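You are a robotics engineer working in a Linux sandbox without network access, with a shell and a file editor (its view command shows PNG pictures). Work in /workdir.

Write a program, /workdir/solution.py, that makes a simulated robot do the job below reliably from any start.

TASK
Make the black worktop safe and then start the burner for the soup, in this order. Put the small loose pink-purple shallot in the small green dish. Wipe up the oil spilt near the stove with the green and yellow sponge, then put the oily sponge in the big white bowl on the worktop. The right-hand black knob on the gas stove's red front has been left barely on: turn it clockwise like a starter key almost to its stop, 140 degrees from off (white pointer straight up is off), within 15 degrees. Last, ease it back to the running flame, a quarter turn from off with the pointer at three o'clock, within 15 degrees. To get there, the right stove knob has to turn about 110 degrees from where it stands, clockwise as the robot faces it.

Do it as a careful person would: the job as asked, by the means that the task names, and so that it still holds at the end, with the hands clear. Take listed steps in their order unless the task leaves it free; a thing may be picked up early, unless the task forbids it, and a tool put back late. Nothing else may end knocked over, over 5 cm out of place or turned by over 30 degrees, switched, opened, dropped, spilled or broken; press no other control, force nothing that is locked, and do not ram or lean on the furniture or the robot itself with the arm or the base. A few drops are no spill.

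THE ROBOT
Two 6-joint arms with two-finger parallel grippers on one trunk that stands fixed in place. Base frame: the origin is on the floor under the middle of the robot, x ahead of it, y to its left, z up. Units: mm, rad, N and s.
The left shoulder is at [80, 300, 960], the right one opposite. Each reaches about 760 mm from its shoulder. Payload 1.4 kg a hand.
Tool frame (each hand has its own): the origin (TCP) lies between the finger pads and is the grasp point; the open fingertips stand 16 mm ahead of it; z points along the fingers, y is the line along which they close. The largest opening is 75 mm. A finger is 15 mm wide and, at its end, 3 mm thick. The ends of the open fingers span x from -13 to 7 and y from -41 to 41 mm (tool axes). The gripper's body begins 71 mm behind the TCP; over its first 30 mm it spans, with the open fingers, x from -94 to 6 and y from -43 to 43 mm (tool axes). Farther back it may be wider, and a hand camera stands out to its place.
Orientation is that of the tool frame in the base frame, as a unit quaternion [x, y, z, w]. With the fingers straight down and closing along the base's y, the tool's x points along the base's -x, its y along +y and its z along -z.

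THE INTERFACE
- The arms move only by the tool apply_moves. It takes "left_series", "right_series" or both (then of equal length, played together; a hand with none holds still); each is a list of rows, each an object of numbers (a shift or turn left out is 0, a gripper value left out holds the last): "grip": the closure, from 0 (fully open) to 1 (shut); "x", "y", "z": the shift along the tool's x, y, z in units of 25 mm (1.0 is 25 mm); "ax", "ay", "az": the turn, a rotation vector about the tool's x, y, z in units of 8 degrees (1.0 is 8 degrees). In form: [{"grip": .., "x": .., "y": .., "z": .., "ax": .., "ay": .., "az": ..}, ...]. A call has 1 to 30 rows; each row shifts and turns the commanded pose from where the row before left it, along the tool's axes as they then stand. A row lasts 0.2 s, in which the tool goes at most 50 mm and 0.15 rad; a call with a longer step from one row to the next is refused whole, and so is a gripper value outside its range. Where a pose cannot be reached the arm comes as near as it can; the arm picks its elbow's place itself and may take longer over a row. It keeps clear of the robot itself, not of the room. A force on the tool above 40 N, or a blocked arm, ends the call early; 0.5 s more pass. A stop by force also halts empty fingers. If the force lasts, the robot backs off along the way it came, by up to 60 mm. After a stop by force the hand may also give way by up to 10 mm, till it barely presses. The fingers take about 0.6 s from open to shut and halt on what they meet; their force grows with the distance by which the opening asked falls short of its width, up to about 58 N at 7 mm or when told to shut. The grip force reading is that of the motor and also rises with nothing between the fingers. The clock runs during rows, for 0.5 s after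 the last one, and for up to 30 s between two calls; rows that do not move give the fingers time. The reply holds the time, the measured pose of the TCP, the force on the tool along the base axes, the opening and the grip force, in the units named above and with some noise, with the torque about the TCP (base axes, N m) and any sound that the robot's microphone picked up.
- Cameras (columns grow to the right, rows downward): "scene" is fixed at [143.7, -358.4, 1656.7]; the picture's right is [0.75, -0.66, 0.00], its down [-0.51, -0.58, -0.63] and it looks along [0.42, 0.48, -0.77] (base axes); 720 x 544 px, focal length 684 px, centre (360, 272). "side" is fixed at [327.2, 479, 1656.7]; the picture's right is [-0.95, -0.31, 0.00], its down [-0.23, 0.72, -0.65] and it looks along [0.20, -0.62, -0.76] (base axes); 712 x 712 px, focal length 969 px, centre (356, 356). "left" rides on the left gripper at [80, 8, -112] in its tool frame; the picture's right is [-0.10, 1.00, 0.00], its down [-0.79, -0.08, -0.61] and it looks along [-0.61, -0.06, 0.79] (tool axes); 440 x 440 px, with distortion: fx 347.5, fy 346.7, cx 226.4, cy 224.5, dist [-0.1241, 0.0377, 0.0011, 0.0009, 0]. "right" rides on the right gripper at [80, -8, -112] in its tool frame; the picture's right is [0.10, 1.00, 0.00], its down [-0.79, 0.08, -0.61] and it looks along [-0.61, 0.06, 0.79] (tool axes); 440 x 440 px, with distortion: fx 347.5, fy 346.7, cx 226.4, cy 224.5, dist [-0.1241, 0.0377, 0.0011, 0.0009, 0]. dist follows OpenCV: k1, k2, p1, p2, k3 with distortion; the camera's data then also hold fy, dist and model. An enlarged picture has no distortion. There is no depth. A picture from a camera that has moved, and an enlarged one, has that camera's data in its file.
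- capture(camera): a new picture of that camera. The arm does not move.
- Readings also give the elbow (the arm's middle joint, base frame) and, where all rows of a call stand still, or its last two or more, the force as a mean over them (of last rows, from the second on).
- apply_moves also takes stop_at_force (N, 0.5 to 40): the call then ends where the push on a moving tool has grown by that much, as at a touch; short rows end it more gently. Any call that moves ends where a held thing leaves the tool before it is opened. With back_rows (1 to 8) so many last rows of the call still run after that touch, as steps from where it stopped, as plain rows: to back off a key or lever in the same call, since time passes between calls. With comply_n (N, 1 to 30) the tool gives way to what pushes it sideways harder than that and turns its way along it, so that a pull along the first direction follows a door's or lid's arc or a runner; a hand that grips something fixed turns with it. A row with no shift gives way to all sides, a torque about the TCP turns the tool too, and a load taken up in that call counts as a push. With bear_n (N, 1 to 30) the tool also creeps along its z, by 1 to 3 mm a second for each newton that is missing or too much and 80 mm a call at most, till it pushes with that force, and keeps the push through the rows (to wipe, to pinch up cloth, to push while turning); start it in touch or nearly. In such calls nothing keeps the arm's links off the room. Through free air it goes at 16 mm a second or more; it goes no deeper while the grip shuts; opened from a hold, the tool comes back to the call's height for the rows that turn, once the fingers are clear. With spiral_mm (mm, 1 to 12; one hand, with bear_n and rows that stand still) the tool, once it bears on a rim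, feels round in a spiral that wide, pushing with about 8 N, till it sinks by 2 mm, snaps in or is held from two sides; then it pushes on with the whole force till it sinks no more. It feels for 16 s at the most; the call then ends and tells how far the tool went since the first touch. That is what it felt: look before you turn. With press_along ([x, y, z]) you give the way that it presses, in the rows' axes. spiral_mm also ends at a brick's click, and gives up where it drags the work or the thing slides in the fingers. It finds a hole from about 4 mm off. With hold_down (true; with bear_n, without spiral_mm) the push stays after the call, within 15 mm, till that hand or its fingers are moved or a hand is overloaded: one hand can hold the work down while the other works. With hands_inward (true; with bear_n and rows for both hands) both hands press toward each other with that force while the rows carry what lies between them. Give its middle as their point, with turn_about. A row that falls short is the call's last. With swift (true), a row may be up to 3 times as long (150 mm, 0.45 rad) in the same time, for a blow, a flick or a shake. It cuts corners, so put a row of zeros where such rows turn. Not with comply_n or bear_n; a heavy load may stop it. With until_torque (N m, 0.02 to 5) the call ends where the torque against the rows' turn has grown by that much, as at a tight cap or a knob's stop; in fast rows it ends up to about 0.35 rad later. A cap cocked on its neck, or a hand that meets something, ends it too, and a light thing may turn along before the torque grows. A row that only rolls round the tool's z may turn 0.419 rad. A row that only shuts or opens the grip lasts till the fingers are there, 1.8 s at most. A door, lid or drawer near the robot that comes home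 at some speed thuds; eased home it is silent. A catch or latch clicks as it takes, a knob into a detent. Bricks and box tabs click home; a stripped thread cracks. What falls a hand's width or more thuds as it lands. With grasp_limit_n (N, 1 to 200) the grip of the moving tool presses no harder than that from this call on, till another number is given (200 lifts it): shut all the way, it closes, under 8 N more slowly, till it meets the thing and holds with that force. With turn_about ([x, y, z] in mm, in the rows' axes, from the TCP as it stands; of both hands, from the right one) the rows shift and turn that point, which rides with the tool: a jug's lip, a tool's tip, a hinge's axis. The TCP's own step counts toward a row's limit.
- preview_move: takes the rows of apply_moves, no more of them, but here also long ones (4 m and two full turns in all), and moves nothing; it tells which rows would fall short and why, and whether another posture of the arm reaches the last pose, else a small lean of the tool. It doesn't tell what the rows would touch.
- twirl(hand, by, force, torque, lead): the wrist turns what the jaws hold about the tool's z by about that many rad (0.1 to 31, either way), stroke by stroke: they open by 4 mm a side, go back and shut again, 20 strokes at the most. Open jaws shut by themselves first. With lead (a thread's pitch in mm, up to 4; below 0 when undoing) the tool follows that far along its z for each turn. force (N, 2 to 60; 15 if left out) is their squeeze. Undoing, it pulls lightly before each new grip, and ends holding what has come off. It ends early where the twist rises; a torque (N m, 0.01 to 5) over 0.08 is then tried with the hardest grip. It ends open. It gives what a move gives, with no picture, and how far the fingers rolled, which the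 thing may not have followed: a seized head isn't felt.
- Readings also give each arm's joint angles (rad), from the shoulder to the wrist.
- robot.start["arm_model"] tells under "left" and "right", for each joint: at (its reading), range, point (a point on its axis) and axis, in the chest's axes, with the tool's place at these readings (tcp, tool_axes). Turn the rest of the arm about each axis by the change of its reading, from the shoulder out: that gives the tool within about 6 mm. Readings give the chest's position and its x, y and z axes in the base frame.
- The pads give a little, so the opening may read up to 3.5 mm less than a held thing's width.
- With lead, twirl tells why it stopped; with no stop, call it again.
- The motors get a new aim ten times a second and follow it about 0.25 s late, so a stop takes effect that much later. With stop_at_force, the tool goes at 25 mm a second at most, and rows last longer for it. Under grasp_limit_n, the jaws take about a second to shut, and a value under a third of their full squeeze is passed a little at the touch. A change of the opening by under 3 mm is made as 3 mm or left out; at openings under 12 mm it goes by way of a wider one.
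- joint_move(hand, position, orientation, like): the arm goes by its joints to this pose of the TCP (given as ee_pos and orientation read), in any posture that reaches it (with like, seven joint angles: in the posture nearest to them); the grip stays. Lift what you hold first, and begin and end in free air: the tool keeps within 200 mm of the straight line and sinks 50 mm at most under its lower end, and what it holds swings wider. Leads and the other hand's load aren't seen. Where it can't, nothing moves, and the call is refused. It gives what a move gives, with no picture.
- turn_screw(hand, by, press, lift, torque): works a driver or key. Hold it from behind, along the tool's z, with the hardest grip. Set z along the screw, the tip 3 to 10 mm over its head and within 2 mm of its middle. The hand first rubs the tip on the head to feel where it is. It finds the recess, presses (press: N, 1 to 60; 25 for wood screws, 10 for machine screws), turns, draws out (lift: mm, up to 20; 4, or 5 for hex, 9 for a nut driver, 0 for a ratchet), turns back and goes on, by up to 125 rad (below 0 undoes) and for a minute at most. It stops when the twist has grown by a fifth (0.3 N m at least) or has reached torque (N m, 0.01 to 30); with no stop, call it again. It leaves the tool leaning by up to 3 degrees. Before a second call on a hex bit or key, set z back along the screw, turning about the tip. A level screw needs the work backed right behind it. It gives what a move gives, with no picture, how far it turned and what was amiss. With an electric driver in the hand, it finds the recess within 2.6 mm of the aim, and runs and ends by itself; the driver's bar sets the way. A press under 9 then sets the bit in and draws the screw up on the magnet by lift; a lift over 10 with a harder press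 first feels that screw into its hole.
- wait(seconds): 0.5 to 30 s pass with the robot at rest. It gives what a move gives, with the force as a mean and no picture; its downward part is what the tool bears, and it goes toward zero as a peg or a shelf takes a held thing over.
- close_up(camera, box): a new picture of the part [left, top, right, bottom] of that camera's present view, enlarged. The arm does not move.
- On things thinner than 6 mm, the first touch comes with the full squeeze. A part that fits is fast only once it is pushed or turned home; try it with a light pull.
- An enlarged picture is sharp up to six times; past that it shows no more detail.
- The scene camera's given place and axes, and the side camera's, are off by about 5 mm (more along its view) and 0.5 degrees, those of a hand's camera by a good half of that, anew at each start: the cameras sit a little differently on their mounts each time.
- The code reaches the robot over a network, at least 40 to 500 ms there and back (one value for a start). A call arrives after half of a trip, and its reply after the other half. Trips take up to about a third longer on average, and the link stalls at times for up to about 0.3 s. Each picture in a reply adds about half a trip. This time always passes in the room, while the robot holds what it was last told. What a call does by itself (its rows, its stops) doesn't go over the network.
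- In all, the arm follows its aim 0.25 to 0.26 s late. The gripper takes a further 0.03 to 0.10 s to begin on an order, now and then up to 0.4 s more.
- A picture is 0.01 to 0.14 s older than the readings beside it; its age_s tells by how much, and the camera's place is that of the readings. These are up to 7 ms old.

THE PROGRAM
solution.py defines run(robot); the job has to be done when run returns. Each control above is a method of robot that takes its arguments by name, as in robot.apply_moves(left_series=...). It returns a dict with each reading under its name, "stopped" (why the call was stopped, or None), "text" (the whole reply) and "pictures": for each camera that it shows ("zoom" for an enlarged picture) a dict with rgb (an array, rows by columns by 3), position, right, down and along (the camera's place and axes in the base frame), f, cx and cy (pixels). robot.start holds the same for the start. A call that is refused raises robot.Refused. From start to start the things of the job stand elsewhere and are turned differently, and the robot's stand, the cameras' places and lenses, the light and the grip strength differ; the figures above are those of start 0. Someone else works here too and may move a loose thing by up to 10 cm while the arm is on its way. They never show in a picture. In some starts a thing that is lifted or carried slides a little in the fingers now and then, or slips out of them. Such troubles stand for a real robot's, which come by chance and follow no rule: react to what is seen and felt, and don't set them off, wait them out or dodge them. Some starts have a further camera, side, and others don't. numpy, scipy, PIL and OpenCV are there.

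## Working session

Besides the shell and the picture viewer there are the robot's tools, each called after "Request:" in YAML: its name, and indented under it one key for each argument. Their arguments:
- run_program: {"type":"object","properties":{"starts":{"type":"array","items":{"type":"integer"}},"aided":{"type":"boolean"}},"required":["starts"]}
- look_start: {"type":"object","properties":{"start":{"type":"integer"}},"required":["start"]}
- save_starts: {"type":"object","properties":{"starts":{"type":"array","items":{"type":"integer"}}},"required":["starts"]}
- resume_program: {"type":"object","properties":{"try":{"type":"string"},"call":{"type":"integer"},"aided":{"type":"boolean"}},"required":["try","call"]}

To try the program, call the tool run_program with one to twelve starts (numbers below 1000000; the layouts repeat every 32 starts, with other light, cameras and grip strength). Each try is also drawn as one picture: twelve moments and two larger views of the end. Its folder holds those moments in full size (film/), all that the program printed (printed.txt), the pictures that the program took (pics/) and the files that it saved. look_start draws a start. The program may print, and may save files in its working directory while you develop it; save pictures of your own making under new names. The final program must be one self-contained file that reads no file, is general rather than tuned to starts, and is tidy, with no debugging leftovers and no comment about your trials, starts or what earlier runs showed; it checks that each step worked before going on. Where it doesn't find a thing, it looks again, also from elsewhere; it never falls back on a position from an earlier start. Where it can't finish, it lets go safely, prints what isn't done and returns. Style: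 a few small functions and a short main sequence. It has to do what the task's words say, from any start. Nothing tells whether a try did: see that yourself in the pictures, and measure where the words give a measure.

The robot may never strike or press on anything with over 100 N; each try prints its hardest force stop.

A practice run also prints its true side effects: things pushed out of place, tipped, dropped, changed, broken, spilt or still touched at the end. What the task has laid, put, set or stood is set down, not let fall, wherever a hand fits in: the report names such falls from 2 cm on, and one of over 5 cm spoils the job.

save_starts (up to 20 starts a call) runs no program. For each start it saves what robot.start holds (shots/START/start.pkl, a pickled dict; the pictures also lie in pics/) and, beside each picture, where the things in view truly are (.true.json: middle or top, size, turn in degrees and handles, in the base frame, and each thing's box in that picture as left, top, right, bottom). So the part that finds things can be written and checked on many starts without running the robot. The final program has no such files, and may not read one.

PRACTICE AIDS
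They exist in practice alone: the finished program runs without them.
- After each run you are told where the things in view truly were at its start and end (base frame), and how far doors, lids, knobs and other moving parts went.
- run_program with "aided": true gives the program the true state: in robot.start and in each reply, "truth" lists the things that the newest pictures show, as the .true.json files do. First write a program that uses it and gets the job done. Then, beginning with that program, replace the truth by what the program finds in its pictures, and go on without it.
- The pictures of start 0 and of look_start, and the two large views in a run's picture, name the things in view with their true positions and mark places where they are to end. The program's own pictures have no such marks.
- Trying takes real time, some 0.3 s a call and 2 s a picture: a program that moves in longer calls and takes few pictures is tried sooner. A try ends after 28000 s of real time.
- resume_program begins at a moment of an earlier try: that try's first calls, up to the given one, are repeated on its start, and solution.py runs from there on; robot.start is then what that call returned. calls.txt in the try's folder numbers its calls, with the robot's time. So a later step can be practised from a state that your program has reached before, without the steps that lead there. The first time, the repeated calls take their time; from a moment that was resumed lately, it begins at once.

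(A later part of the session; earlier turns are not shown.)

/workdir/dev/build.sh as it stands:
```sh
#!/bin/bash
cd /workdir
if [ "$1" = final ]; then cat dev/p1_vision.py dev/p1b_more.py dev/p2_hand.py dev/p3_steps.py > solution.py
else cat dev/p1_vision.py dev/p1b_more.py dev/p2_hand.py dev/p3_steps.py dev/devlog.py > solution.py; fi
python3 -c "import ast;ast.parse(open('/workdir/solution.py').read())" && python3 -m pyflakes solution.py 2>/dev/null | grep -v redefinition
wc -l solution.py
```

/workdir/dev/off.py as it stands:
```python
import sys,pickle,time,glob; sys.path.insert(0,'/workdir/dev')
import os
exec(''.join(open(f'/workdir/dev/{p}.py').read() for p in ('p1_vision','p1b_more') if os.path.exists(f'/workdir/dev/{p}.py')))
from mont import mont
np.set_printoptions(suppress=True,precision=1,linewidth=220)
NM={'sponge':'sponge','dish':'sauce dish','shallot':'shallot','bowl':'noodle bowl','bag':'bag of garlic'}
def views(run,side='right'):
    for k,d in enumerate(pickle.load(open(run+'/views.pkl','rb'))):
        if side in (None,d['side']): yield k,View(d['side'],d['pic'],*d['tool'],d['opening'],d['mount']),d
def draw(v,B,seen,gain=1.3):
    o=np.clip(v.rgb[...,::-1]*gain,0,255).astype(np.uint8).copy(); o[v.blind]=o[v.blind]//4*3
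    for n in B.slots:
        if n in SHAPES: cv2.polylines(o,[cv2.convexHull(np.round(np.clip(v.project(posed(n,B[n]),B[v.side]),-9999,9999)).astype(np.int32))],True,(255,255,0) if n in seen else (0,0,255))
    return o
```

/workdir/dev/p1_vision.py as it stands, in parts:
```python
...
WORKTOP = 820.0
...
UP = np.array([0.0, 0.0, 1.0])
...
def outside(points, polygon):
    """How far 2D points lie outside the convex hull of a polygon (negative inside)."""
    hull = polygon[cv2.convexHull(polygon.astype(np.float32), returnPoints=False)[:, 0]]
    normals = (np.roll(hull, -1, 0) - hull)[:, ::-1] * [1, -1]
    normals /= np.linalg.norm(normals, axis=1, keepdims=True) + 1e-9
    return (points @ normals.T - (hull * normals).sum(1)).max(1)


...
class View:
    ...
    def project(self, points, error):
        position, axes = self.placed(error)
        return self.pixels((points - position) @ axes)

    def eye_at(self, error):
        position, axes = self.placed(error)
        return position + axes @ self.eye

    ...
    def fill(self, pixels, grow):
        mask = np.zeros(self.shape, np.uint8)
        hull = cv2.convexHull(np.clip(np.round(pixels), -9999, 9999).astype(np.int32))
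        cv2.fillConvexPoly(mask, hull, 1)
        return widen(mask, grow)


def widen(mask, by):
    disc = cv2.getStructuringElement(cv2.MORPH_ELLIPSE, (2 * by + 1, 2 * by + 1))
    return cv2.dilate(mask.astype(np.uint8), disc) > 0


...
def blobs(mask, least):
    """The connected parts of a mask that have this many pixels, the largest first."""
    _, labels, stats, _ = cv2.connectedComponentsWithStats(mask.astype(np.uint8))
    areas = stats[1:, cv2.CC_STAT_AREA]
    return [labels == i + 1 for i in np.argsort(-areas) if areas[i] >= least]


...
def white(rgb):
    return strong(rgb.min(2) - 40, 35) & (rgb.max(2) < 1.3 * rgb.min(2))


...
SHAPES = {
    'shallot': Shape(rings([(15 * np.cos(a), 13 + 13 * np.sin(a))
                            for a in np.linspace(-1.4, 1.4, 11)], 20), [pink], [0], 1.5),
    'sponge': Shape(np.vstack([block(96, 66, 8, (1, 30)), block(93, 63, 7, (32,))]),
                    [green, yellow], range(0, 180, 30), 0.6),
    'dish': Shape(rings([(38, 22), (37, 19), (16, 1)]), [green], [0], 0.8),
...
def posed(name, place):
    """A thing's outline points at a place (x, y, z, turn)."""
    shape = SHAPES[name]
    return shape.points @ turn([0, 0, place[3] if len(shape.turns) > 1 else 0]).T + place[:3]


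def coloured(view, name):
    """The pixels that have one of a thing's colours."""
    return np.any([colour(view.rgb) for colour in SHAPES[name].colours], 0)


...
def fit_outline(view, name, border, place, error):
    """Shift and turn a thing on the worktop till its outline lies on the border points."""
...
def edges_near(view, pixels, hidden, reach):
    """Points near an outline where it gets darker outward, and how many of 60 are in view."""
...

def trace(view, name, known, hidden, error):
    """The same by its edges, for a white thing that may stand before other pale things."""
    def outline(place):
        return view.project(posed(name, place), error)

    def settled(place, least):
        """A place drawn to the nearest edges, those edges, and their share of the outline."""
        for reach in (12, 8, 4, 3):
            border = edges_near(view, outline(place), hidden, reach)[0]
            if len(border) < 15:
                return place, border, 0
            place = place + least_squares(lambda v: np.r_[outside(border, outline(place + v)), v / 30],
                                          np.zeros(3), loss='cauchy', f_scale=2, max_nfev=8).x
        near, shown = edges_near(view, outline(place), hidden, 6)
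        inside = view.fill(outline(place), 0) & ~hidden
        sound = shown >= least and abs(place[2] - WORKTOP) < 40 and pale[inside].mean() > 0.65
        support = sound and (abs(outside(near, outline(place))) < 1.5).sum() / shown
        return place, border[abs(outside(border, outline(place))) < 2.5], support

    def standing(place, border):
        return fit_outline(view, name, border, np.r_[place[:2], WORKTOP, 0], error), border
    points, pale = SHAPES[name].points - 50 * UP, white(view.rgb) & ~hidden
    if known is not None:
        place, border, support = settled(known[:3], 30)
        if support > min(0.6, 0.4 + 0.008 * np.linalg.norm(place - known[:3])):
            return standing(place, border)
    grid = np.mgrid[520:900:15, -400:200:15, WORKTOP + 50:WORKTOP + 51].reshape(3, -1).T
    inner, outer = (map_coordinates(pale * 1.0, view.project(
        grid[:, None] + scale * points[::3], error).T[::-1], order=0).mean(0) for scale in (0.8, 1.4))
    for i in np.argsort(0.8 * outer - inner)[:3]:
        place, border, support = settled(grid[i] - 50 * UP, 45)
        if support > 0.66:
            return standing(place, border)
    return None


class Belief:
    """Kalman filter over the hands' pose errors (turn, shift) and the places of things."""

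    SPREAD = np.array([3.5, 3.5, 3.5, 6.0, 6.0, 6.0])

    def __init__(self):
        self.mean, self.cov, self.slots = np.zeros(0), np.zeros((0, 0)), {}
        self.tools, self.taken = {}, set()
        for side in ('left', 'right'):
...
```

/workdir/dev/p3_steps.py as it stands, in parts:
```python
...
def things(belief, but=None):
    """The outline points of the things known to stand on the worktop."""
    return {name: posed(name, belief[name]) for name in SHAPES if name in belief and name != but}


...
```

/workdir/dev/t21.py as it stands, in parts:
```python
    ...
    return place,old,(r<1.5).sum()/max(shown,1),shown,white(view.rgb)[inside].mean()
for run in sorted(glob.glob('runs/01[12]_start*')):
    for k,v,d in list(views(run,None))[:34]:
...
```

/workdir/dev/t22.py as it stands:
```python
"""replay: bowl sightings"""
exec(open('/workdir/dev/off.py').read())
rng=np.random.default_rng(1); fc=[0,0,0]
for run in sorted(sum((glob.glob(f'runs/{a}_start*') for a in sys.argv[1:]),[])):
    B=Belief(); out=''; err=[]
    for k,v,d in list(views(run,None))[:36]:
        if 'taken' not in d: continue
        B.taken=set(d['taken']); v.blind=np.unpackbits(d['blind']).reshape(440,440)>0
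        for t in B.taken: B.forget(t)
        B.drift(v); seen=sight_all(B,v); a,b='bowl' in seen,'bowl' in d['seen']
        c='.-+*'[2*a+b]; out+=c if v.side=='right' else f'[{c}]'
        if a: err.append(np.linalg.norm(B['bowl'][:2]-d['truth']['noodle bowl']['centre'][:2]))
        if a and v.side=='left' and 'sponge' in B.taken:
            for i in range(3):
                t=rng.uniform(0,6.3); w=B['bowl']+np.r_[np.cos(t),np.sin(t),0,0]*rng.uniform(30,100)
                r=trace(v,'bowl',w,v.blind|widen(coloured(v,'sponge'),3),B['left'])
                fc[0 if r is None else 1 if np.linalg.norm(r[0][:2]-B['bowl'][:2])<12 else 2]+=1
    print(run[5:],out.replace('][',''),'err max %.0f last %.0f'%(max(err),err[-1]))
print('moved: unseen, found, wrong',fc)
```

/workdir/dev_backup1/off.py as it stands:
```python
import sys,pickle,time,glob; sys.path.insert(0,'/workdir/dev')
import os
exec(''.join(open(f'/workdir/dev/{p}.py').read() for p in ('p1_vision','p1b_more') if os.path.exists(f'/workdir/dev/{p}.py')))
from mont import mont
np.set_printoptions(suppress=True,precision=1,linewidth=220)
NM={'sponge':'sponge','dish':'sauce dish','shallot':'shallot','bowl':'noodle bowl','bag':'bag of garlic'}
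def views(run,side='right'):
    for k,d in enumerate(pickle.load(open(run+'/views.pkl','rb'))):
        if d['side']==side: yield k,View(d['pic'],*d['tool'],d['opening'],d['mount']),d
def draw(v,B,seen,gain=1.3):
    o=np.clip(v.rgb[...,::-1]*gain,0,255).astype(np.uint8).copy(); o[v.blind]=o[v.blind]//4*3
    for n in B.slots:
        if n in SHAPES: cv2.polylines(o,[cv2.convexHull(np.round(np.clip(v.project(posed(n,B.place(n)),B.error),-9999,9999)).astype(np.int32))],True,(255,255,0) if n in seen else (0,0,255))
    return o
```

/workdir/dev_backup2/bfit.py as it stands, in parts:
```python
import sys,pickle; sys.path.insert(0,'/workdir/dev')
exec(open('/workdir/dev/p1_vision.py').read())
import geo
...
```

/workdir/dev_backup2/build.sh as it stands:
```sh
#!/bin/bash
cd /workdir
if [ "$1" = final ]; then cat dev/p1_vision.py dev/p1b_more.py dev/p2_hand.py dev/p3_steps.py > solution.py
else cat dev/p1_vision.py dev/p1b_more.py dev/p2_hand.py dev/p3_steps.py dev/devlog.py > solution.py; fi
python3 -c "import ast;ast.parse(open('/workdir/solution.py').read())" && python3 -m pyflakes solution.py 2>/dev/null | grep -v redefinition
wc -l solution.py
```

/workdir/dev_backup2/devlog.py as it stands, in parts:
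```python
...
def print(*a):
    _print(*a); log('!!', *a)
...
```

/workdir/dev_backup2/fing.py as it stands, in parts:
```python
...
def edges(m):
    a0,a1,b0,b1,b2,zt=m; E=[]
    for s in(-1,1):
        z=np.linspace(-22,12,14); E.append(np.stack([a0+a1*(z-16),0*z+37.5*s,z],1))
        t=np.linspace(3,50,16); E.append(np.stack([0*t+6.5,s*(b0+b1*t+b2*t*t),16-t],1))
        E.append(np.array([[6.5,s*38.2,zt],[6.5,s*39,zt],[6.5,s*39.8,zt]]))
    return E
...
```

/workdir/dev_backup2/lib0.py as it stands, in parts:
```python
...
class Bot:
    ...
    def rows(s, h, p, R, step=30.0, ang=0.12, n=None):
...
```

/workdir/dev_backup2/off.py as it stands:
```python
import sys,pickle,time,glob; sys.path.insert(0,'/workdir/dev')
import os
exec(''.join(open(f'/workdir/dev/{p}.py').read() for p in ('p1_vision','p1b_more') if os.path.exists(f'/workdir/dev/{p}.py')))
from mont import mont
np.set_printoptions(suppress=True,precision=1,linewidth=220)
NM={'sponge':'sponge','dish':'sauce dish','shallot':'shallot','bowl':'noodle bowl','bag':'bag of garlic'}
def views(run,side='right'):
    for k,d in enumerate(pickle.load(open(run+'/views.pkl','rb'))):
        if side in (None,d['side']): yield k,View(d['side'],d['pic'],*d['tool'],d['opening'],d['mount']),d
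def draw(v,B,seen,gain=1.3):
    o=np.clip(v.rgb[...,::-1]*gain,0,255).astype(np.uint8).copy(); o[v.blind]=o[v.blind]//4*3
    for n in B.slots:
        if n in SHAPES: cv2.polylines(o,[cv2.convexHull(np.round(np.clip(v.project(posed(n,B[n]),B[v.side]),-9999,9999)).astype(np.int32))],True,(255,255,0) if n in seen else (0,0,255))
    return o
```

```bash
cd /workdir; cat > dev/t23.py <<'EOF'
"""search trials for the bowl: support against error"""
exec(open('/workdir/dev/off.py').read())
src=open('dev/p1_vision.py').read(); src=src[src.index('def trace(view'):src.index('class Belief:')]
src=src.replace("        if support > 0.66:\n            return standing(place, border)\n    return None","        out.append((place,support,inner[i],outer[i],len(border),pale[view.fill(outline(place), 0) & ~hidden].mean()))\n    return out").replace("    for i in np.argsort","    out=[]\n    for i in np.argsort")
exec(src); rows=[]
for run in sorted(glob.glob('runs/01[12]_start*')):
    for k,v,d in list(views(run,None))[:34]:
        if 'taken' not in d: continue
        hidden=np.unpackbits(d['blind']).reshape(440,440)>0
        if 'sponge' in d['taken']: hidden=hidden|widen(coloured(v,'sponge'),3)
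        e=d['after']; known=np.r_[d['truth']['noodle bowl']['centre'][:2],820]
        if v.eye_at(e)[2]<962: continue
        out=trace(v,'bowl',None,hidden,e); P=lambda p: v.project(posed('bowl',p),e)
        o=max(out,key=lambda o:o[1])
        rows.append((np.linalg.norm(P(o[0])-P(known),axis=1).max(),)+tuple(o[1:])+(v.side=='left',edges_near(v,P(known),hidden,6)[1]))
R=np.array(rows,float); np.set_printoptions(precision=2)
g=R[(R[:,0]<18)&(R[:,1]>0)]; b=R[(R[:,0]>=18)&(R[:,1]>0)]
print('views with bowl whole',(R[:,-1]>=45).sum(),'right',len(g),np.percentile(g[:,1],[0,5,10,25,50]),'left only',np.sort(g[g[:,-2]>0][:,1])[:30])
print('pale',np.percentile(g[:,5],[0,5,25]),'inner',np.percentile(g[:,2],[0,5,25]))
print(b[np.argsort(-b[:,1])][:10])
EOF
time python3 dev/t23.py
```

```text
views with bowl whole 72 right 70 [0.56 0.61 0.65 0.68 0.8 ] left only [0.56 0.56 0.59 0.6  0.61 0.63 0.64 0.65 0.65 0.66 0.67 0.67 0.67 0.67 0.67 0.67 0.67 0.68 0.68 0.69 0.69 0.7  0.7  0.71 0.71 0.71 0.71 0.71 0.72 0.72]
pale [0.78 0.8  0.86] inner [0.69 0.73 0.86]
[[ 22.03   0.67   0.91   0.33  39.     0.83   1.    45.  ]
 [ 59.11   0.57   0.97   0.52  34.     0.93   1.    38.  ]
 [123.74   0.35   0.75   0.28  32.     0.88   0.    44.  ]
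 [ 60.7    0.29   0.89   0.39  23.     0.84   0.    32.  ]
 [149.72   0.28   0.78   0.45  28.     0.71   0.    23.  ]
 [157.35   0.28   0.8    0.36  23.     0.79   1.    40.  ]
 [141.24   0.28   0.81   0.36  24.     0.77   0.    17.  ]
 [146.53   0.27   0.84   0.39  21.     0.76   1.    42.  ]
 [136.6    0.27   0.89   0.47  16.     0.86   1.    33.  ]
 [186.3    0.26   0.78   0.36  24.     0.71   1.    36.  ]]
real	0m31.337s
user	0m31.507s
sys	0m0.664s
```

```bash
cd /workdir; python3 - <<'EOF'
p='dev/p1_vision.py'; s=open(p).read()
old=s[s.index('    for i in np.argsort(0.8 * outer - inner)[:3]:'):s.index('class Belief:')]
new='''    fits = [settled(grid[i] - 50 * UP, 45) for i in np.argsort(0.8 * outer - inner)[:3]]
    place, border, support = max(fits, key=lambda fit: fit[2])
    return standing(place, border) if support > 0.52 else None


'''
s=s.replace(old,new); open(p,'w').write(s)
EOF
time python3 dev/t22.py 011 012; dev/build.sh;  for o in "slip=110" "move=bowl at=250 dx=-30 dy=-60" ; do (echo "== $o: $(timeout 400 python3 dev/mock.py 0 $o 2>&1 | grep -v 'mock: drop' | tail -8 | tr '\n' ';')") & done; wait
```

```text
011_start0 .**.....***.*....[-*****]* err max 9 last 3
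011_start2 .***.....*.*.*....[******]* err max 9 last 1
011_start3 .*.*......***.*....[*****+]* err max 14 last 3
011_start30 .**.....*.*.**.*....[****++]* err max 12 last 5
012_start33 .**......**......[****++]* err max 7 last 2
012_start40 .*......***......[************] err max 4 last 4
012_start41 .*.......**.*....[***+++****+]* err max 8 last 8
012_start44 .**.....**+..*......[**+***+]* err max 9 last 9
012_start45 .*+.......*...........[----..]* err max 9 last 4
012_start46 .*......*.*.*....[****+*]* err max 4 last 4
012_start51 .***...*.*.*.*.***.*....*+.*.......* err max 15 last 9
012_start55 .**...*...***.*..*....[******]* err max 5 last 4
moved: unseen, found, wrong [79, 133, 1]
1242 solution.py
== move=bowl at=250 dx=-30 dy=-60:   mock: moved bowl;  mock: shallot in dish off [3. 0.];  mock: sponge in bowl off [1. 1.];0 calls 69 pics 33 t 122 cpu 7 oil 0 knob 139 92;
== slip=110:   mock: shallot in dish off [2. 0.];Trying again, as the sponge has slipped out of the fingers.;  mock: sponge in bowl off [1. 2.];0 calls 89 pics 41 t 149 cpu 7 oil 0 knob 138 92;
real	1m20.564s
user	1m20.743s
sys	0m1.024s
```

```bash
cd /workdir; cat > dev/t24.py <<'EOF'
exec(open('/workdir/dev/off.py').read())
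src=open('dev/p1_vision.py').read(); src=src[src.index('def trace(view'):src.index('class Belief:')]
src=src.replace("        return place, border[abs","        print('   ',place,shown,pale[inside].mean().round(2),np.round((abs(outside(near, outline(place))) < 1.5).sum() / shown,2),len(near),len(border))\n        return place, border[abs")
exec(src)
for k,v,d in views('runs/012_start45','left'):
    if k>25: break
    hidden=np.unpackbits(d['blind']).reshape(440,440)>0
    hidden=hidden|widen(coloured(v,'sponge'),3)
    print(k,d['error'],d['after'],d['places']['bowl']); trace(v,'bowl',d['places']['bowl'],hidden,d['error'])
EOF
python3 dev/t24.py
```

```text
22 [0. 0. 0. 0. 0. 0.] [ 3.8  1.3 -0.7 -1.1 -0.1 -1.3] [723.3 -98.9 820.    0. ]
    [723.6 -97.3 839.8] 36 0.9 0.53 36 36
    [ 738.5 -110.8  835.2] 39 0.92 0.64 39 39
    [722.9 -96.7 840. ] 36 0.9 0.53 36 35
    [ 755.7 -128.1  830.2] 41 0.92 0.51 41 42
23 [ 3.8  1.3 -0.7 -1.1 -0.1 -1.3] [ 3.8  1.6 -0.5 -1.7  0.2 -1.5] [723.9 -98.9 820.    0. ]
    [ 729.9 -102.1  820.1] 50 0.9 0.62 47 47
24 [ 3.8  1.6 -0.5 -1.7  0.2 -1.5] [ 4.2  1.6 -0.5 -3.2  2.9 -1.1] [724.2 -99.1 820.    0. ]
    [ 733.5 -109.6  817.1] 57 0.87 0.58 56 55
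25 [ 4.2  1.6 -0.5 -3.2  2.9 -1.1] [ 4.2  1.5 -0.5 -3.6  3.7 -1.4] [ 725.  -100.3  820.     0. ]
    [ 729.8 -104.5  817.1] 49 0.86 0.55 48 47
```

```bash
cd /workdir; python3 - <<'EOF'
p='dev/p1_vision.py'; s=open(p).read()
old=s[s.index('def trace(view'):s.index('class Belief:')]
new='''def trace(view, name, known, hidden, error):
    """The same by its edges, for a white thing that may stand before other pale things."""
    def outline(place):
        return view.project(posed(name, place), error)

    def settled(place):
        """The share of the outline on edges, a place drawn to them, and those edges."""
        for reach in (12, 8, 4, 3):
            border = edges_near(view, outline(place), hidden, reach)[0]
            if len(border) < 15:
                return 0, place, border
            place = place + least_squares(
                lambda v: np.r_[outside(border, outline(place + v)), v / 30],
                np.zeros(3), loss='cauchy', f_scale=2, max_nfev=8).x
        near, shown = edges_near(view, outline(place), hidden, 6)
        inside = view.fill(outline(place), 0) & ~hidden
        if shown < 30 or abs(place[2] - WORKTOP) > 40 or pale[inside].mean() < 0.65:
            return 0, place, border
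        expected = known is not None and np.linalg.norm(place - known[:3]) < 15
        share = (abs(outside(near, outline(place))) < 1.5).sum() / max(shown, 38) + 0.1 * expected
        return share, place, border[abs(outside(border, outline(place))) < 2.5]
    points, pale = SHAPES[name].points[::3], white(view.rgb) & ~hidden
    grid = np.mgrid[520:900:15, -400:200:15, WORKTOP:WORKTOP + 1].reshape(3, -1).T
    inner, outer = (map_coordinates(pale * 1.0, view.project(
        grid[:, None] + 50 * UP + scale * (points - 50 * UP), error).T[::-1], order=0).mean(0)
        for scale in (0.8, 1.4))
    trials = list(grid[np.argsort(0.8 * outer - inner)[:3]]) + ([] if known is None else [known[:3]])
    share, place, border = max(map(settled, trials), key=lambda fit: fit[0])
    if share < 0.52:
        return None
    return fit_outline(view, name, border, np.r_[place[:2], WORKTOP, 0], error), border


'''
s=s.replace(old,new); open(p,'w').write(s)
EOF
time python3 dev/t22.py 009 011 012
```

```text
009_start0 .**.....***.*... err max 8 last 3
009_start2 +**.....*.*.*... err max 3 last 0
009_start3 .*......***.*...........*........... err max 7 last 2
009_start30 .**.....*.*.*...[************] err max 10 last 4
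011_start0 .**.....***.*....[-*****]* err max 9 last 3
011_start2 +***.....*.*.*....[******]* err max 9 last 2
011_start3 .*.*......***.*....[*****+]* err max 14 last 3
011_start30 .**.....*.*.**.*....[****++]* err max 12 last 5
012_start33 .**......**......[****++]* err max 7 last 2
012_start40 .*......***......[************] err max 4 last 4
012_start41 .*.......**.*....[***+++****+]* err max 8 last 8
012_start44 .**.....**+..*......[**+***+]* err max 9 last 9
012_start45 .*+.......*...........[****.+]* err max 9 last 7
012_start46 .*......*.*.*....[****+*]* err max 4 last 4
012_start51 .***...*.*.*.*.***.*....*+.*.......* err max 15 last 9
012_start55 .**...*...***.*..*....[******]* err max 5 last 5
moved: unseen, found, wrong [45, 219, 0]
real	2m4.491s
user	2m4.742s
sys	0m1.196s
```

```bash
cd /workdir; dev/build.sh; python3 dev/mock.py 0 | tail -1; rm -rf dev_backup3; cp -r dev dev_backup3
```

```text
1241 solution.py
0 calls 68 pics 33 t 117 cpu 7 oil 0 knob 139 92
```

Request:
run_program:
  starts: [40,51,57,58,59,61,36,49]
  aided: true

```text
start 40: the program ran to its end; ended at 216 s after 128 calls; force stops 0; side effects: none; picture: runs/013_start40/film.png
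truly, at the start (base frame, mm): shallot middle [537.0, -157.0, 833.0], turned 136.0 degrees; sauce dish middle [680.0, -200.0, 831.0], turned -90.0 degrees; sponge middle [531.0, -258.0, 836.0]; noodle bowl middle [715.0, -34.0, 862.0], turned -1.0 degrees; right stove knob middle [603.0, 190.0, 892.0], turned to 30.0 degrees (shut 0.0, open 150.0); pot holder cloth middle [545.0, 265.0, 821.0], its own corners [[501.0, 367.0, 821.0], [492.0, 167.0, 821.0], [591.0, 163.0, 822.0], [600.0, 362.0, 821.0]], 100% lying open; bag of garlic middle [553.0, -380.0, 860.0], turned -90.0 degrees; lotus seed jar middle [610.0, -462.0, 885.0], turned -71.0 degrees; hand cream tube middle [560.0, -530.0, 935.0], turned -80.0 degrees; stove rag middle [546.0, 537.0, 821.0], its own corners [[479.0, 627.0, 821.0], [514.0, 431.0, 821.0], [612.0, 447.0, 822.0], [577.0, 644.0, 821.0]], 100% lying open; rice sack middle [290.0, -410.0, 597.0], turned -90.0 degrees; fermented tofu jar middle [637.0, -536.0, 870.0], turned -90.0 degrees; candied fruit tin middle [730.0, -380.0, 895.0], turned -80.0 degrees; bag of bags middle [449.0, -441.0, 601.0], turned -90.0 degrees; lime soda can middle [550.0, -630.0, 885.0], turned -75.0 degrees; bag of rice crackers middle [731.0, -380.0, 1020.0], turned -80.0 degrees
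truly, at the end (base frame, mm): shallot middle [670.0, -198.0, 838.0], turned 71.0 degrees; sauce dish middle [680.0, -200.0, 831.0], turned -90.0 degrees; sponge middle [708.0, -31.0, 861.0]; noodle bowl middle [708.0, -35.0, 862.0], turned 9.0 degrees; right stove knob middle [603.0, 190.0, 892.0], turned to 96.4 degrees (shut 0.0, open 150.0); pot holder cloth middle [545.0, 265.0, 821.0], its own corners [[501.0, 367.0, 821.0], [492.0, 167.0, 821.0], [591.0, 163.0, 822.0], [600.0, 362.0, 821.0]], 100% lying open; bag of garlic middle [553.0, -380.0, 860.0], turned -90.0 degrees; lotus seed jar middle [610.0, -462.0, 885.0], turned -71.0 degrees; hand cream tube middle [560.0, -530.0, 935.0], turned -80.0 degrees; bag of rice crackers middle [731.0, -380.0, 1020.0], turned -80.0 degrees; stove rag middle [546.0, 537.0, 821.0], its own corners [[479.0, 627.0, 821.0], [514.0, 431.0, 821.0], [612.0, 447.0, 822.0], [577.0, 644.0, 821.0]], 100% lying open; candied fruit tin middle [730.0, -380.0, 895.0], turned -80.0 degrees; spatula middle [765.0, -190.0, 968.0], turned -90.0 degrees; spatula middle [775.0, -190.0, 975.0], turned -90.0 degrees; fermented tofu jar middle [637.0, -536.0, 870.0], turned -90.0 degrees; spatula middle [785.0, -190.0, 982.0], turned -90.0 degrees
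truly, parts that move: right stove knob turns from 0 (shut) to 150 (open) degrees: 30 at the start, 30 to 137.1 on the way, 96.4 at the end

start 51: the program ran to its end; ended at 284 s after 172 calls; force stops 0; side effects: none; picture: runs/013_start51/film.png
truly, at the start (base frame, mm): shallot middle [522.0, -131.0, 833.0], turned -173.0 degrees; sauce dish middle [680.0, -250.0, 831.0], turned -90.0 degrees; sponge middle [552.0, -233.0, 836.0]; noodle bowl middle [759.0, -75.0, 862.0], turned 4.0 degrees; right stove knob middle [603.0, 140.0, 892.0], turned to 30.0 degrees (shut 0.0, open 150.0); pot holder cloth middle [545.0, 215.0, 821.0], its own corners [[501.0, 317.0, 821.0], [492.0, 117.0, 821.0], [591.0, 113.0, 822.0], [600.0, 312.0, 821.0]], 100% lying open; bag of garlic middle [553.0, -430.0, 860.0], turned -90.0 degrees; stove rag middle [546.0, 487.0, 821.0], its own corners [[479.0, 577.0, 821.0], [514.0, 381.0, 821.0], [612.0, 397.0, 822.0], [577.0, 594.0, 821.0]], 100% lying open; lotus seed jar middle [610.0, -512.0, 885.0], turned -71.0 degrees; hand cream tube middle [560.0, -580.0, 935.0], turned -80.0 degrees; rice sack middle [290.0, -460.0, 597.0], turned -90.0 degrees; tan hand towel middle [236.0, 593.0, 800.0], its own corners [[109.0, 619.0, 714.0], [306.0, 487.0, 713.0], [393.0, 623.0, 824.0], [194.0, 750.0, 823.0]], 64% lying open; candied fruit tin middle [730.0, -430.0, 895.0], turned -80.0 degrees; fermented tofu jar middle [637.0, -586.0, 870.0], turned -90.0 degrees; bag of bags middle [449.0, -491.0, 601.0], turned -90.0 degrees; left stove knob middle [603.0, 610.0, 892.0], turned to 0.0 degrees (shut 0.0, open 150.0)
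truly, at the end (base frame, mm): shallot middle [678.0, -258.0, 838.0], turned 169.0 degrees; sauce dish middle [680.0, -250.0, 831.0], turned -90.0 degrees; sponge middle [757.0, -74.0, 862.0]; noodle bowl middle [758.0, -74.0, 862.0], turned 6.0 degrees; right stove knob middle [603.0, 140.0, 892.0], turned to 94.1 degrees (shut 0.0, open 150.0); pot holder cloth middle [545.0, 215.0, 821.0], its own corners [[501.0, 317.0, 821.0], [492.0, 117.0, 821.0], [591.0, 113.0, 822.0], [600.0, 312.0, 821.0]], 100% lying open; bag of garlic middle [553.0, -430.0, 860.0], turned -90.0 degrees; stove rag middle [546.0, 487.0, 821.0], its own corners [[479.0, 577.0, 821.0], [514.0, 381.0, 821.0], [612.0, 397.0, 822.0], [577.0, 594.0, 821.0]], 100% lying open; lotus seed jar middle [610.0, -512.0, 885.0], turned -71.0 degrees; spatula middle [765.0, -240.0, 968.0], turned -90.0 degrees; hand cream tube middle [560.0, -580.0, 935.0], turned -80.0 degrees; spatula middle [775.0, -240.0, 975.0], turned -90.0 degrees; bag of rice crackers middle [731.0, -430.0, 1020.0], turned -80.0 degrees; spatula middle [785.0, -240.0, 982.0], turned -90.0 degrees; candied fruit tin middle [730.0, -430.0, 895.0], turned -80.0 degrees; small pot middle [795.0, 150.0, 1025.0], turned -80.0 degrees
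truly, parts that move: right stove knob turns from 0 (shut) to 150 (open) degrees: 30 at the start, 30 to 137.2 on the way, 94.1 at the end; left stove knob turns from 0 (shut) to 150 (open) degrees: 0 at the start, 0 to 0 on the way, 0 at the end
Trying again, as some oil is left.

start 57: the program ran to its end; ended at 212 s after 128 calls; force stops 0; side effects: none; picture: runs/013_start57/film.png
truly, at the start (base frame, mm): shallot middle [505.0, -125.0, 833.0], turned 80.0 degrees; sauce dish middle [680.0, -200.0, 831.0], turned -90.0 degrees; sponge middle [559.0, -256.0, 836.0]; noodle bowl middle [720.0, -50.0, 862.0], turned -90.0 degrees; right stove knob middle [603.0, 190.0, 892.0], turned to 30.0 degrees (shut 0.0, open 150.0); pot holder cloth middle [545.0, 265.0, 821.0], its own corners [[501.0, 367.0, 821.0], [492.0, 167.0, 821.0], [591.0, 163.0, 822.0], [600.0, 362.0, 821.0]], 100% lying open; bag of garlic middle [553.0, -380.0, 860.0], turned -90.0 degrees; lotus seed jar middle [610.0, -462.0, 885.0], turned -71.0 degrees; stove rag middle [546.0, 537.0, 821.0], its own corners [[479.0, 627.0, 821.0], [514.0, 431.0, 821.0], [612.0, 447.0, 822.0], [577.0, 644.0, 821.0]], 100% lying open; hand cream tube middle [560.0, -530.0, 935.0], turned -80.0 degrees; rice sack middle [290.0, -410.0, 597.0], turned -90.0 degrees; fermented tofu jar middle [637.0, -536.0, 870.0], turned -90.0 degrees; candied fruit tin middle [730.0, -380.0, 895.0], turned -80.0 degrees; bag of bags middle [449.0, -441.0, 601.0], turned -90.0 degrees; lime soda can middle [550.0, -630.0, 885.0], turned -75.0 degrees; bag of rice crackers middle [731.0, -380.0, 1020.0], turned -80.0 degrees
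truly, at the end (base frame, mm): shallot middle [685.0, -201.0, 839.0], turned 47.0 degrees; sauce dish middle [680.0, -200.0, 831.0], turned -90.0 degrees; sponge middle [715.0, -50.0, 859.0]; noodle bowl middle [711.0, -51.0, 862.0], turned -79.0 degrees; right stove knob middle [603.0, 190.0, 892.0], turned to 90.7 degrees (shut 0.0, open 150.0); pot holder cloth middle [545.0, 265.0, 821.0], its own corners [[501.0, 367.0, 821.0], [492.0, 167.0, 821.0], [591.0, 163.0, 822.0], [600.0, 362.0, 821.0]], 100% lying open; bag of garlic middle [553.0, -380.0, 860.0], turned -90.0 degrees; lotus seed jar middle [610.0, -462.0, 885.0], turned -71.0 degrees; hand cream tube middle [560.0, -530.0, 935.0], turned -80.0 degrees; stove rag middle [546.0, 537.0, 821.0], its own corners [[479.0, 627.0, 821.0], [514.0, 431.0, 821.0], [612.0, 447.0, 822.0], [577.0, 644.0, 821.0]], 100% lying open; bag of rice crackers middle [731.0, -380.0, 1020.0], turned -80.0 degrees; candied fruit tin middle [730.0, -380.0, 895.0], turned -80.0 degrees; spatula middle [765.0, -190.0, 968.0], turned -90.0 degrees; spatula middle [775.0, -190.0, 975.0], turned -90.0 degrees; fermented tofu jar middle [637.0, -536.0, 870.0], turned -90.0 degrees; spatula middle [785.0, -190.0, 982.0], turned -90.0 degrees
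truly, parts that move: right stove knob turns from 0 (shut) to 150 (open) degrees: 30 at the start, 30 to 140.6 on the way, 90.7 at the end

start 58: the program ran to its end; ended at 225 s after 140 calls; force stops 0; side effects: none; picture: runs/013_start58/film.png
truly, at the start (base frame, mm): shallot middle [591.0, -176.0, 833.0], turned -73.0 degrees; sauce dish middle [680.0, -250.0, 831.0], turned -90.0 degrees; sponge middle [572.0, -284.0, 836.0]; noodle bowl middle [720.0, -100.0, 862.0], turned -90.0 degrees; right stove knob middle [603.0, 140.0, 892.0], turned to 30.0 degrees (shut 0.0, open 150.0); pot holder cloth middle [545.0, 215.0, 821.0], its own corners [[501.0, 317.0, 821.0], [492.0, 117.0, 821.0], [591.0, 113.0, 822.0], [600.0, 312.0, 821.0]], 100% lying open; bag of garlic middle [553.0, -430.0, 860.0], turned -90.0 degrees; stove rag middle [546.0, 487.0, 821.0], its own corners [[479.0, 577.0, 821.0], [514.0, 381.0, 821.0], [612.0, 397.0, 822.0], [577.0, 594.0, 821.0]], 100% lying open; lotus seed jar middle [610.0, -512.0, 885.0], turned -71.0 degrees; hand cream tube middle [560.0, -580.0, 935.0], turned -80.0 degrees; rice sack middle [290.0, -460.0, 597.0], turned -90.0 degrees; tan hand towel middle [236.0, 593.0, 800.0], its own corners [[109.0, 619.0, 714.0], [306.0, 487.0, 713.0], [393.0, 623.0, 824.0], [194.0, 750.0, 823.0]], 64% lying open; candied fruit tin middle [730.0, -430.0, 895.0], turned -80.0 degrees; fermented tofu jar middle [637.0, -586.0, 870.0], turned -90.0 degrees; left stove knob middle [603.0, 610.0, 892.0], turned to 0.0 degrees (shut 0.0, open 150.0); bag of bags middle [449.0, -491.0, 601.0], turned -90.0 degrees
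truly, at the end (base frame, mm): shallot middle [691.0, -248.0, 838.0], turned -69.0 degrees; sauce dish middle [680.0, -250.0, 831.0], turned -90.0 degrees; sponge middle [724.0, -101.0, 859.0]; noodle bowl middle [720.0, -100.0, 862.0], turned -90.0 degrees; right stove knob middle [603.0, 140.0, 892.0], turned to 93.1 degrees (shut 0.0, open 150.0); pot holder cloth middle [545.0, 215.0, 821.0], its own corners [[501.0, 317.0, 821.0], [492.0, 117.0, 821.0], [591.0, 113.0, 822.0], [600.0, 312.0, 821.0]], 100% lying open; bag of garlic middle [553.0, -430.0, 860.0], turned -90.0 degrees; stove rag middle [546.0, 487.0, 821.0], its own corners [[479.0, 577.0, 821.0], [514.0, 381.0, 821.0], [612.0, 397.0, 822.0], [577.0, 594.0, 821.0]], 100% lying open; lotus seed jar middle [610.0, -512.0, 885.0], turned -71.0 degrees; spatula middle [765.0, -240.0, 968.0], turned -90.0 degrees; hand cream tube middle [560.0, -580.0, 935.0], turned -80.0 degrees; spatula middle [775.0, -240.0, 975.0], turned -90.0 degrees; bag of rice crackers middle [731.0, -430.0, 1020.0], turned -80.0 degrees; spatula middle [785.0, -240.0, 982.0], turned -90.0 degrees; candied fruit tin middle [730.0, -430.0, 895.0], turned -80.0 degrees; small pot middle [795.0, 150.0, 1025.0], turned -80.0 degrees
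truly, parts that move: right stove knob turns from 0 (shut) to 150 (open) degrees: 30 at the start, 30 to 137.8 on the way, 93.1 at the end; left stove knob turns from 0 (shut) to 150 (open) degrees: 0 at the start, 0 to 0 on the way, 0 at the end

start 59: the program ran to its end; ended at 385 s after 247 calls; force stops 0; side effects: bench sponge on the floor; picture: runs/013_start59/film.png
truly, at the start (base frame, mm): shallot middle [603.0, -99.0, 833.0], turned 18.0 degrees; sauce dish middle [680.0, -200.0, 831.0], turned -90.0 degrees; sponge middle [542.0, -205.0, 836.0]; noodle bowl middle [720.0, -50.0, 862.0], turned -90.0 degrees; right stove knob middle [603.0, 190.0, 892.0], turned to 30.0 degrees (shut 0.0, open 150.0); pot holder cloth middle [545.0, 265.0, 821.0], its own corners [[501.0, 367.0, 821.0], [492.0, 167.0, 821.0], [591.0, 163.0, 822.0], [600.0, 362.0, 821.0]], 100% lying open; bag of garlic middle [553.0, -380.0, 860.0], turned -90.0 degrees; lotus seed jar middle [610.0, -462.0, 885.0], turned -71.0 degrees; hand cream tube middle [560.0, -530.0, 935.0], turned -80.0 degrees; stove rag middle [546.0, 537.0, 821.0], its own corners [[479.0, 627.0, 821.0], [514.0, 431.0, 821.0], [612.0, 447.0, 822.0], [577.0, 644.0, 821.0]], 100% lying open; rice sack middle [290.0, -410.0, 597.0], turned -90.0 degrees; fermented tofu jar middle [637.0, -536.0, 870.0], turned -90.0 degrees; candied fruit tin middle [730.0, -380.0, 895.0], turned -80.0 degrees; bag of bags middle [449.0, -441.0, 601.0], turned -90.0 degrees; lime soda can middle [550.0, -630.0, 885.0], turned -75.0 degrees; bag of rice crackers middle [731.0, -380.0, 1020.0], turned -80.0 degrees
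truly, at the end (base frame, mm): shallot middle [672.0, -193.0, 838.0], turned 44.0 degrees; sauce dish middle [680.0, -200.0, 831.0], turned -90.0 degrees; sponge middle [450.0, 73.0, 16.0]; noodle bowl middle [711.0, -54.0, 862.0], turned -98.0 degrees; right stove knob middle [603.0, 190.0, 892.0], turned to 30.0 degrees (shut 0.0, open 150.0); pot holder cloth middle [545.0, 265.0, 821.0], its own corners [[501.0, 367.0, 821.0], [492.0, 167.0, 821.0], [591.0, 163.0, 822.0], [600.0, 362.0, 821.0]], 100% lying open; bag of garlic middle [553.0, -380.0, 860.0], turned -90.0 degrees; lotus seed jar middle [610.0, -462.0, 885.0], turned -71.0 degrees; hand cream tube middle [560.0, -530.0, 935.0], turned -80.0 degrees; bag of rice crackers middle [732.0, -380.0, 1020.0], turned -80.0 degrees; stove rag middle [546.0, 537.0, 821.0], its own corners [[479.0, 627.0, 821.0], [514.0, 431.0, 821.0], [612.0, 447.0, 822.0], [577.0, 644.0, 821.0]], 100% lying open; spatula middle [765.0, -190.0, 968.0], turned -90.0 degrees; candied fruit tin middle [730.0, -380.0, 895.0], turned -80.0 degrees; spatula middle [775.0, -190.0, 975.0], turned -90.0 degrees; spatula middle [785.0, -190.0, 982.0], turned -90.0 degrees; fermented tofu jar middle [637.0, -536.0, 870.0], turned -90.0 degrees
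truly, parts that move: right stove knob turns from 0 (shut) to 150 (open) degrees: 30 at the start, 30 to 30 on the way, 30 at the end
Trying again, as the sponge is not in the bowl.
Trying again, as the sponge is nowhere to be seen.
Trying again, as the sponge is nowhere to be seen.
Trying again, as the sponge is nowhere to be seen.
Trying again, as the sponge is nowhere to be seen.
Stopped, as the sponge is nowhere to be seen.  Not done: put sponge in bowl, start burner.

start 61: the program ran to its end; ended at 261 s after 137 calls; force stops 0; side effects: sponge was let fall 3 cm into its place; picture: runs/013_start61/film.png
truly, at the start (base frame, mm): shallot middle [500.0, -158.0, 833.0], turned -169.0 degrees; sauce dish middle [680.0, -200.0, 831.0], turned -90.0 degrees; sponge middle [587.0, -156.0, 836.0]; noodle bowl middle [752.0, -25.0, 862.0], turned -86.0 degrees; right stove knob middle [603.0, 190.0, 892.0], turned to 30.0 degrees (shut 0.0, open 150.0); pot holder cloth middle [545.0, 265.0, 821.0], its own corners [[501.0, 367.0, 821.0], [492.0, 167.0, 821.0], [591.0, 163.0, 822.0], [600.0, 362.0, 821.0]], 100% lying open; bag of garlic middle [553.0, -380.0, 860.0], turned -90.0 degrees; lotus seed jar middle [610.0, -462.0, 885.0], turned -71.0 degrees; stove rag middle [546.0, 537.0, 821.0], its own corners [[479.0, 627.0, 821.0], [514.0, 431.0, 821.0], [612.0, 447.0, 822.0], [577.0, 644.0, 821.0]], 100% lying open; hand cream tube middle [560.0, -530.0, 935.0], turned -80.0 degrees; rice sack middle [290.0, -410.0, 597.0], turned -90.0 degrees; candied fruit tin middle [730.0, -380.0, 895.0], turned -80.0 degrees; bag of bags middle [449.0, -441.0, 601.0], turned -90.0 degrees; bag of rice crackers middle [731.0, -380.0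, 1020.0], turned -80.0 degrees; tan hand towel middle [236.0, 643.0, 800.0], its own corners [[109.0, 669.0, 714.0], [306.0, 537.0, 713.0], [393.0, 673.0, 824.0], [194.0, 800.0, 823.0]], 64% lying open; spatula middle [765.0, -190.0, 968.0], turned -90.0 degrees
truly, at the end (base frame, mm): shallot middle [683.0, -210.0, 838.0], turned -170.0 degrees; sauce dish middle [680.0, -200.0, 831.0], turned -90.0 degrees; sponge middle [745.0, -25.0, 860.0]; noodle bowl middle [749.0, -25.0, 862.0], turned -80.0 degrees; right stove knob middle [603.0, 190.0, 892.0], turned to 93.3 degrees (shut 0.0, open 150.0); pot holder cloth middle [545.0, 265.0, 821.0], its own corners [[501.0, 367.0, 821.0], [492.0, 167.0, 821.0], [591.0, 163.0, 822.0], [600.0, 362.0, 821.0]], 100% lying open; bag of garlic middle [553.0, -380.0, 860.0], turned -90.0 degrees; lotus seed jar middle [610.0, -462.0, 885.0], turned -71.0 degrees; hand cream tube middle [560.0, -530.0, 935.0], turned -80.0 degrees; bag of rice crackers middle [731.0, -380.0, 1020.0], turned -80.0 degrees; stove rag middle [546.0, 537.0, 821.0], its own corners [[479.0, 627.0, 821.0], [514.0, 431.0, 821.0], [612.0, 447.0, 822.0], [577.0, 644.0, 821.0]], 100% lying open; spatula middle [765.0, -190.0, 968.0], turned -90.0 degrees; candied fruit tin middle [730.0, -380.0, 895.0], turned -80.0 degrees; spatula middle [775.0, -190.0, 975.0], turned -90.0 degrees; spatula middle [785.0, -190.0, 982.0], turned -90.0 degrees; small pot middle [795.0, 200.0, 1025.0], turned -80.0 degrees
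truly, parts that move: right stove knob turns from 0 (shut) to 150 (open) degrees: 30 at the start, 30 to 137 on the way, 93.3 at the end

start 36: the program ran to its end; ended at 227 s after 126 calls; force stops 0; side effects: sponge was let fall 3 cm into its place; picture: runs/013_start36/film.png
truly, at the start (base frame, mm): shallot middle [558.0, -117.0, 833.0], turned 11.0 degrees; sauce dish middle [701.0, -247.0, 831.0], turned 90.0 degrees; sponge middle [586.0, -283.0, 836.0]; noodle bowl middle [770.0, -100.0, 862.0], turned -90.0 degrees; right stove knob middle [653.0, 140.0, 892.0], turned to 30.0 degrees (shut 0.0, open 150.0); pot holder cloth middle [595.0, 215.0, 821.0], its own corners [[551.0, 317.0, 821.0], [542.0, 117.0, 821.0], [641.0, 113.0, 822.0], [650.0, 312.0, 821.0]], 100% lying open; bag of garlic middle [603.0, -430.0, 860.0], turned -90.0 degrees; stove rag middle [596.0, 487.0, 821.0], its own corners [[529.0, 577.0, 821.0], [564.0, 381.0, 821.0], [662.0, 397.0, 822.0], [627.0, 594.0, 821.0]], 100% lying open; tan hand towel middle [286.0, 593.0, 800.0], its own corners [[159.0, 619.0, 714.0], [356.0, 487.0, 713.0], [443.0, 623.0, 824.0], [244.0, 750.0, 823.0]], 64% lying open; rice sack middle [340.0, -460.0, 597.0], turned -90.0 degrees; lotus seed jar middle [660.0, -512.0, 885.0], turned -71.0 degrees; hand cream tube middle [610.0, -580.0, 935.0], turned -80.0 degrees; bag of bags middle [499.0, -491.0, 601.0], turned -90.0 degrees; left stove knob middle [653.0, 610.0, 892.0], turned to 0.0 degrees (shut 0.0, open 150.0); candied fruit tin middle [780.0, -430.0, 895.0], turned -80.0 degrees; fermented tofu jar middle [687.0, -586.0, 870.0], turned -90.0 degrees
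truly, at the end (base frame, mm): shallot middle [707.0, -242.0, 838.0], turned -14.0 degrees; sauce dish middle [701.0, -247.0, 831.0], turned 90.0 degrees; sponge middle [765.0, -100.0, 860.0]; noodle bowl middle [769.0, -100.0, 862.0], turned -91.0 degrees; right stove knob middle [653.0, 140.0, 892.0], turned to 92.0 degrees (shut 0.0, open 150.0); pot holder cloth middle [595.0, 215.0, 821.0], its own corners [[551.0, 317.0, 821.0], [542.0, 117.0, 821.0], [641.0, 113.0, 822.0], [650.0, 312.0, 821.0]], 100% lying open; bag of garlic middle [603.0, -430.0, 860.0], turned -90.0 degrees; stove rag middle [596.0, 487.0, 821.0], its own corners [[529.0, 577.0, 821.0], [564.0, 381.0, 821.0], [662.0, 397.0, 822.0], [627.0, 594.0, 821.0]], 100% lying open; lotus seed jar middle [660.0, -512.0, 885.0], turned -71.0 degrees; hand cream tube middle [610.0, -580.0, 935.0], turned -80.0 degrees; tan hand towel middle [286.0, 593.0, 800.0], its own corners [[159.0, 619.0, 714.0], [356.0, 487.0, 713.0], [443.0, 623.0, 824.0], [244.0, 750.0, 823.0]], 64% lying open; spatula middle [815.0, -240.0, 968.0], turned -90.0 degrees; spatula middle [825.0, -240.0, 975.0], turned -90.0 degrees; bag of rice crackers middle [781.0, -430.0, 1020.0], turned -80.0 degrees; rice sack middle [340.0, -460.0, 597.0], turned -90.0 degrees; candied fruit tin middle [780.0, -430.0, 895.0], turned -80.0 degrees
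truly, parts that move: right stove knob turns from 0 (shut) to 150 (open) degrees: 30 at the start, 30 to 142.8 on the way, 92 at the end; left stove knob turns from 0 (shut) to 150 (open) degrees: 0 at the start, 0 to 0 on the way, 0 at the end

start 49: the program ran to its end; ended at 217 s after 134 calls; force stops 0; side effects: sponge was let fall 3 cm into its place; picture: runs/013_start49/film.png
truly, at the start (base frame, mm): shallot middle [598.0, -22.0, 833.0], turned 0.0 degrees; sauce dish middle [680.0, -150.0, 831.0], turned -90.0 degrees; sponge middle [543.0, -125.0, 836.0]; noodle bowl middle [720.0, 0.0, 862.0], turned -90.0 degrees; right stove knob middle [603.0, 240.0, 892.0], turned to 30.0 degrees (shut 0.0, open 150.0); bag of garlic middle [553.0, -330.0, 860.0], turned -90.0 degrees; pot holder cloth middle [545.0, 315.0, 821.0], its own corners [[501.0, 417.0, 821.0], [492.0, 217.0, 821.0], [591.0, 213.0, 822.0], [600.0, 412.0, 821.0]], 100% lying open; lotus seed jar middle [610.0, -412.0, 885.0], turned -71.0 degrees; hand cream tube middle [560.0, -480.0, 935.0], turned -80.0 degrees; rice sack middle [290.0, -360.0, 597.0], turned -90.0 degrees; fermented tofu jar middle [637.0, -486.0, 870.0], turned -90.0 degrees; lime soda can middle [550.0, -580.0, 885.0], turned -75.0 degrees; stove rag middle [546.0, 587.0, 821.0], its own corners [[479.0, 677.0, 821.0], [514.0, 481.0, 821.0], [612.0, 497.0, 822.0], [577.0, 694.0, 821.0]], 100% lying open; bag of bags middle [449.0, -391.0, 601.0], turned -90.0 degrees; candied fruit tin middle [730.0, -330.0, 895.0], turned -80.0 degrees; bag of rice crackers middle [731.0, -330.0, 1020.0], turned -80.0 degrees
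truly, at the end (base frame, mm): shallot middle [678.0, -143.0, 838.0], turned 8.0 degrees; sauce dish middle [680.0, -150.0, 831.0], turned -90.0 degrees; sponge middle [717.0, -2.0, 861.0]; noodle bowl middle [718.0, -2.0, 862.0], turned -95.0 degrees; right stove knob middle [603.0, 240.0, 892.0], turned to 94.7 degrees (shut 0.0, open 150.0); bag of garlic middle [553.0, -330.0, 860.0], turned -90.0 degrees; pot holder cloth middle [545.0, 315.0, 821.0], its own corners [[501.0, 417.0, 821.0], [492.0, 217.0, 821.0], [591.0, 213.0, 822.0], [600.0, 412.0, 821.0]], 100% lying open; lotus seed jar middle [610.0, -412.0, 885.0], turned -71.0 degrees; hand cream tube middle [560.0, -480.0, 935.0], turned -80.0 degrees; bag of rice crackers middle [731.0, -330.0, 1020.0], turned -80.0 degrees; candied fruit tin middle [730.0, -330.0, 895.0], turned -80.0 degrees; fermented tofu jar middle [637.0, -486.0, 870.0], turned -90.0 degrees; lime soda can middle [550.0, -580.0, 885.0], turned -75.0 degrees; spatula middle [765.0, -140.0, 968.0], turned -90.0 degrees; spatula middle [775.0, -140.0, 975.0], turned -90.0 degrees; small pot middle [795.0, 250.0, 1025.0], turned -80.0 degrees
truly, parts that move: right stove knob turns from 0 (shut) to 150 (open) degrees: 30 at the start, 30 to 136.5 on the way, 94.7 at the end
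```

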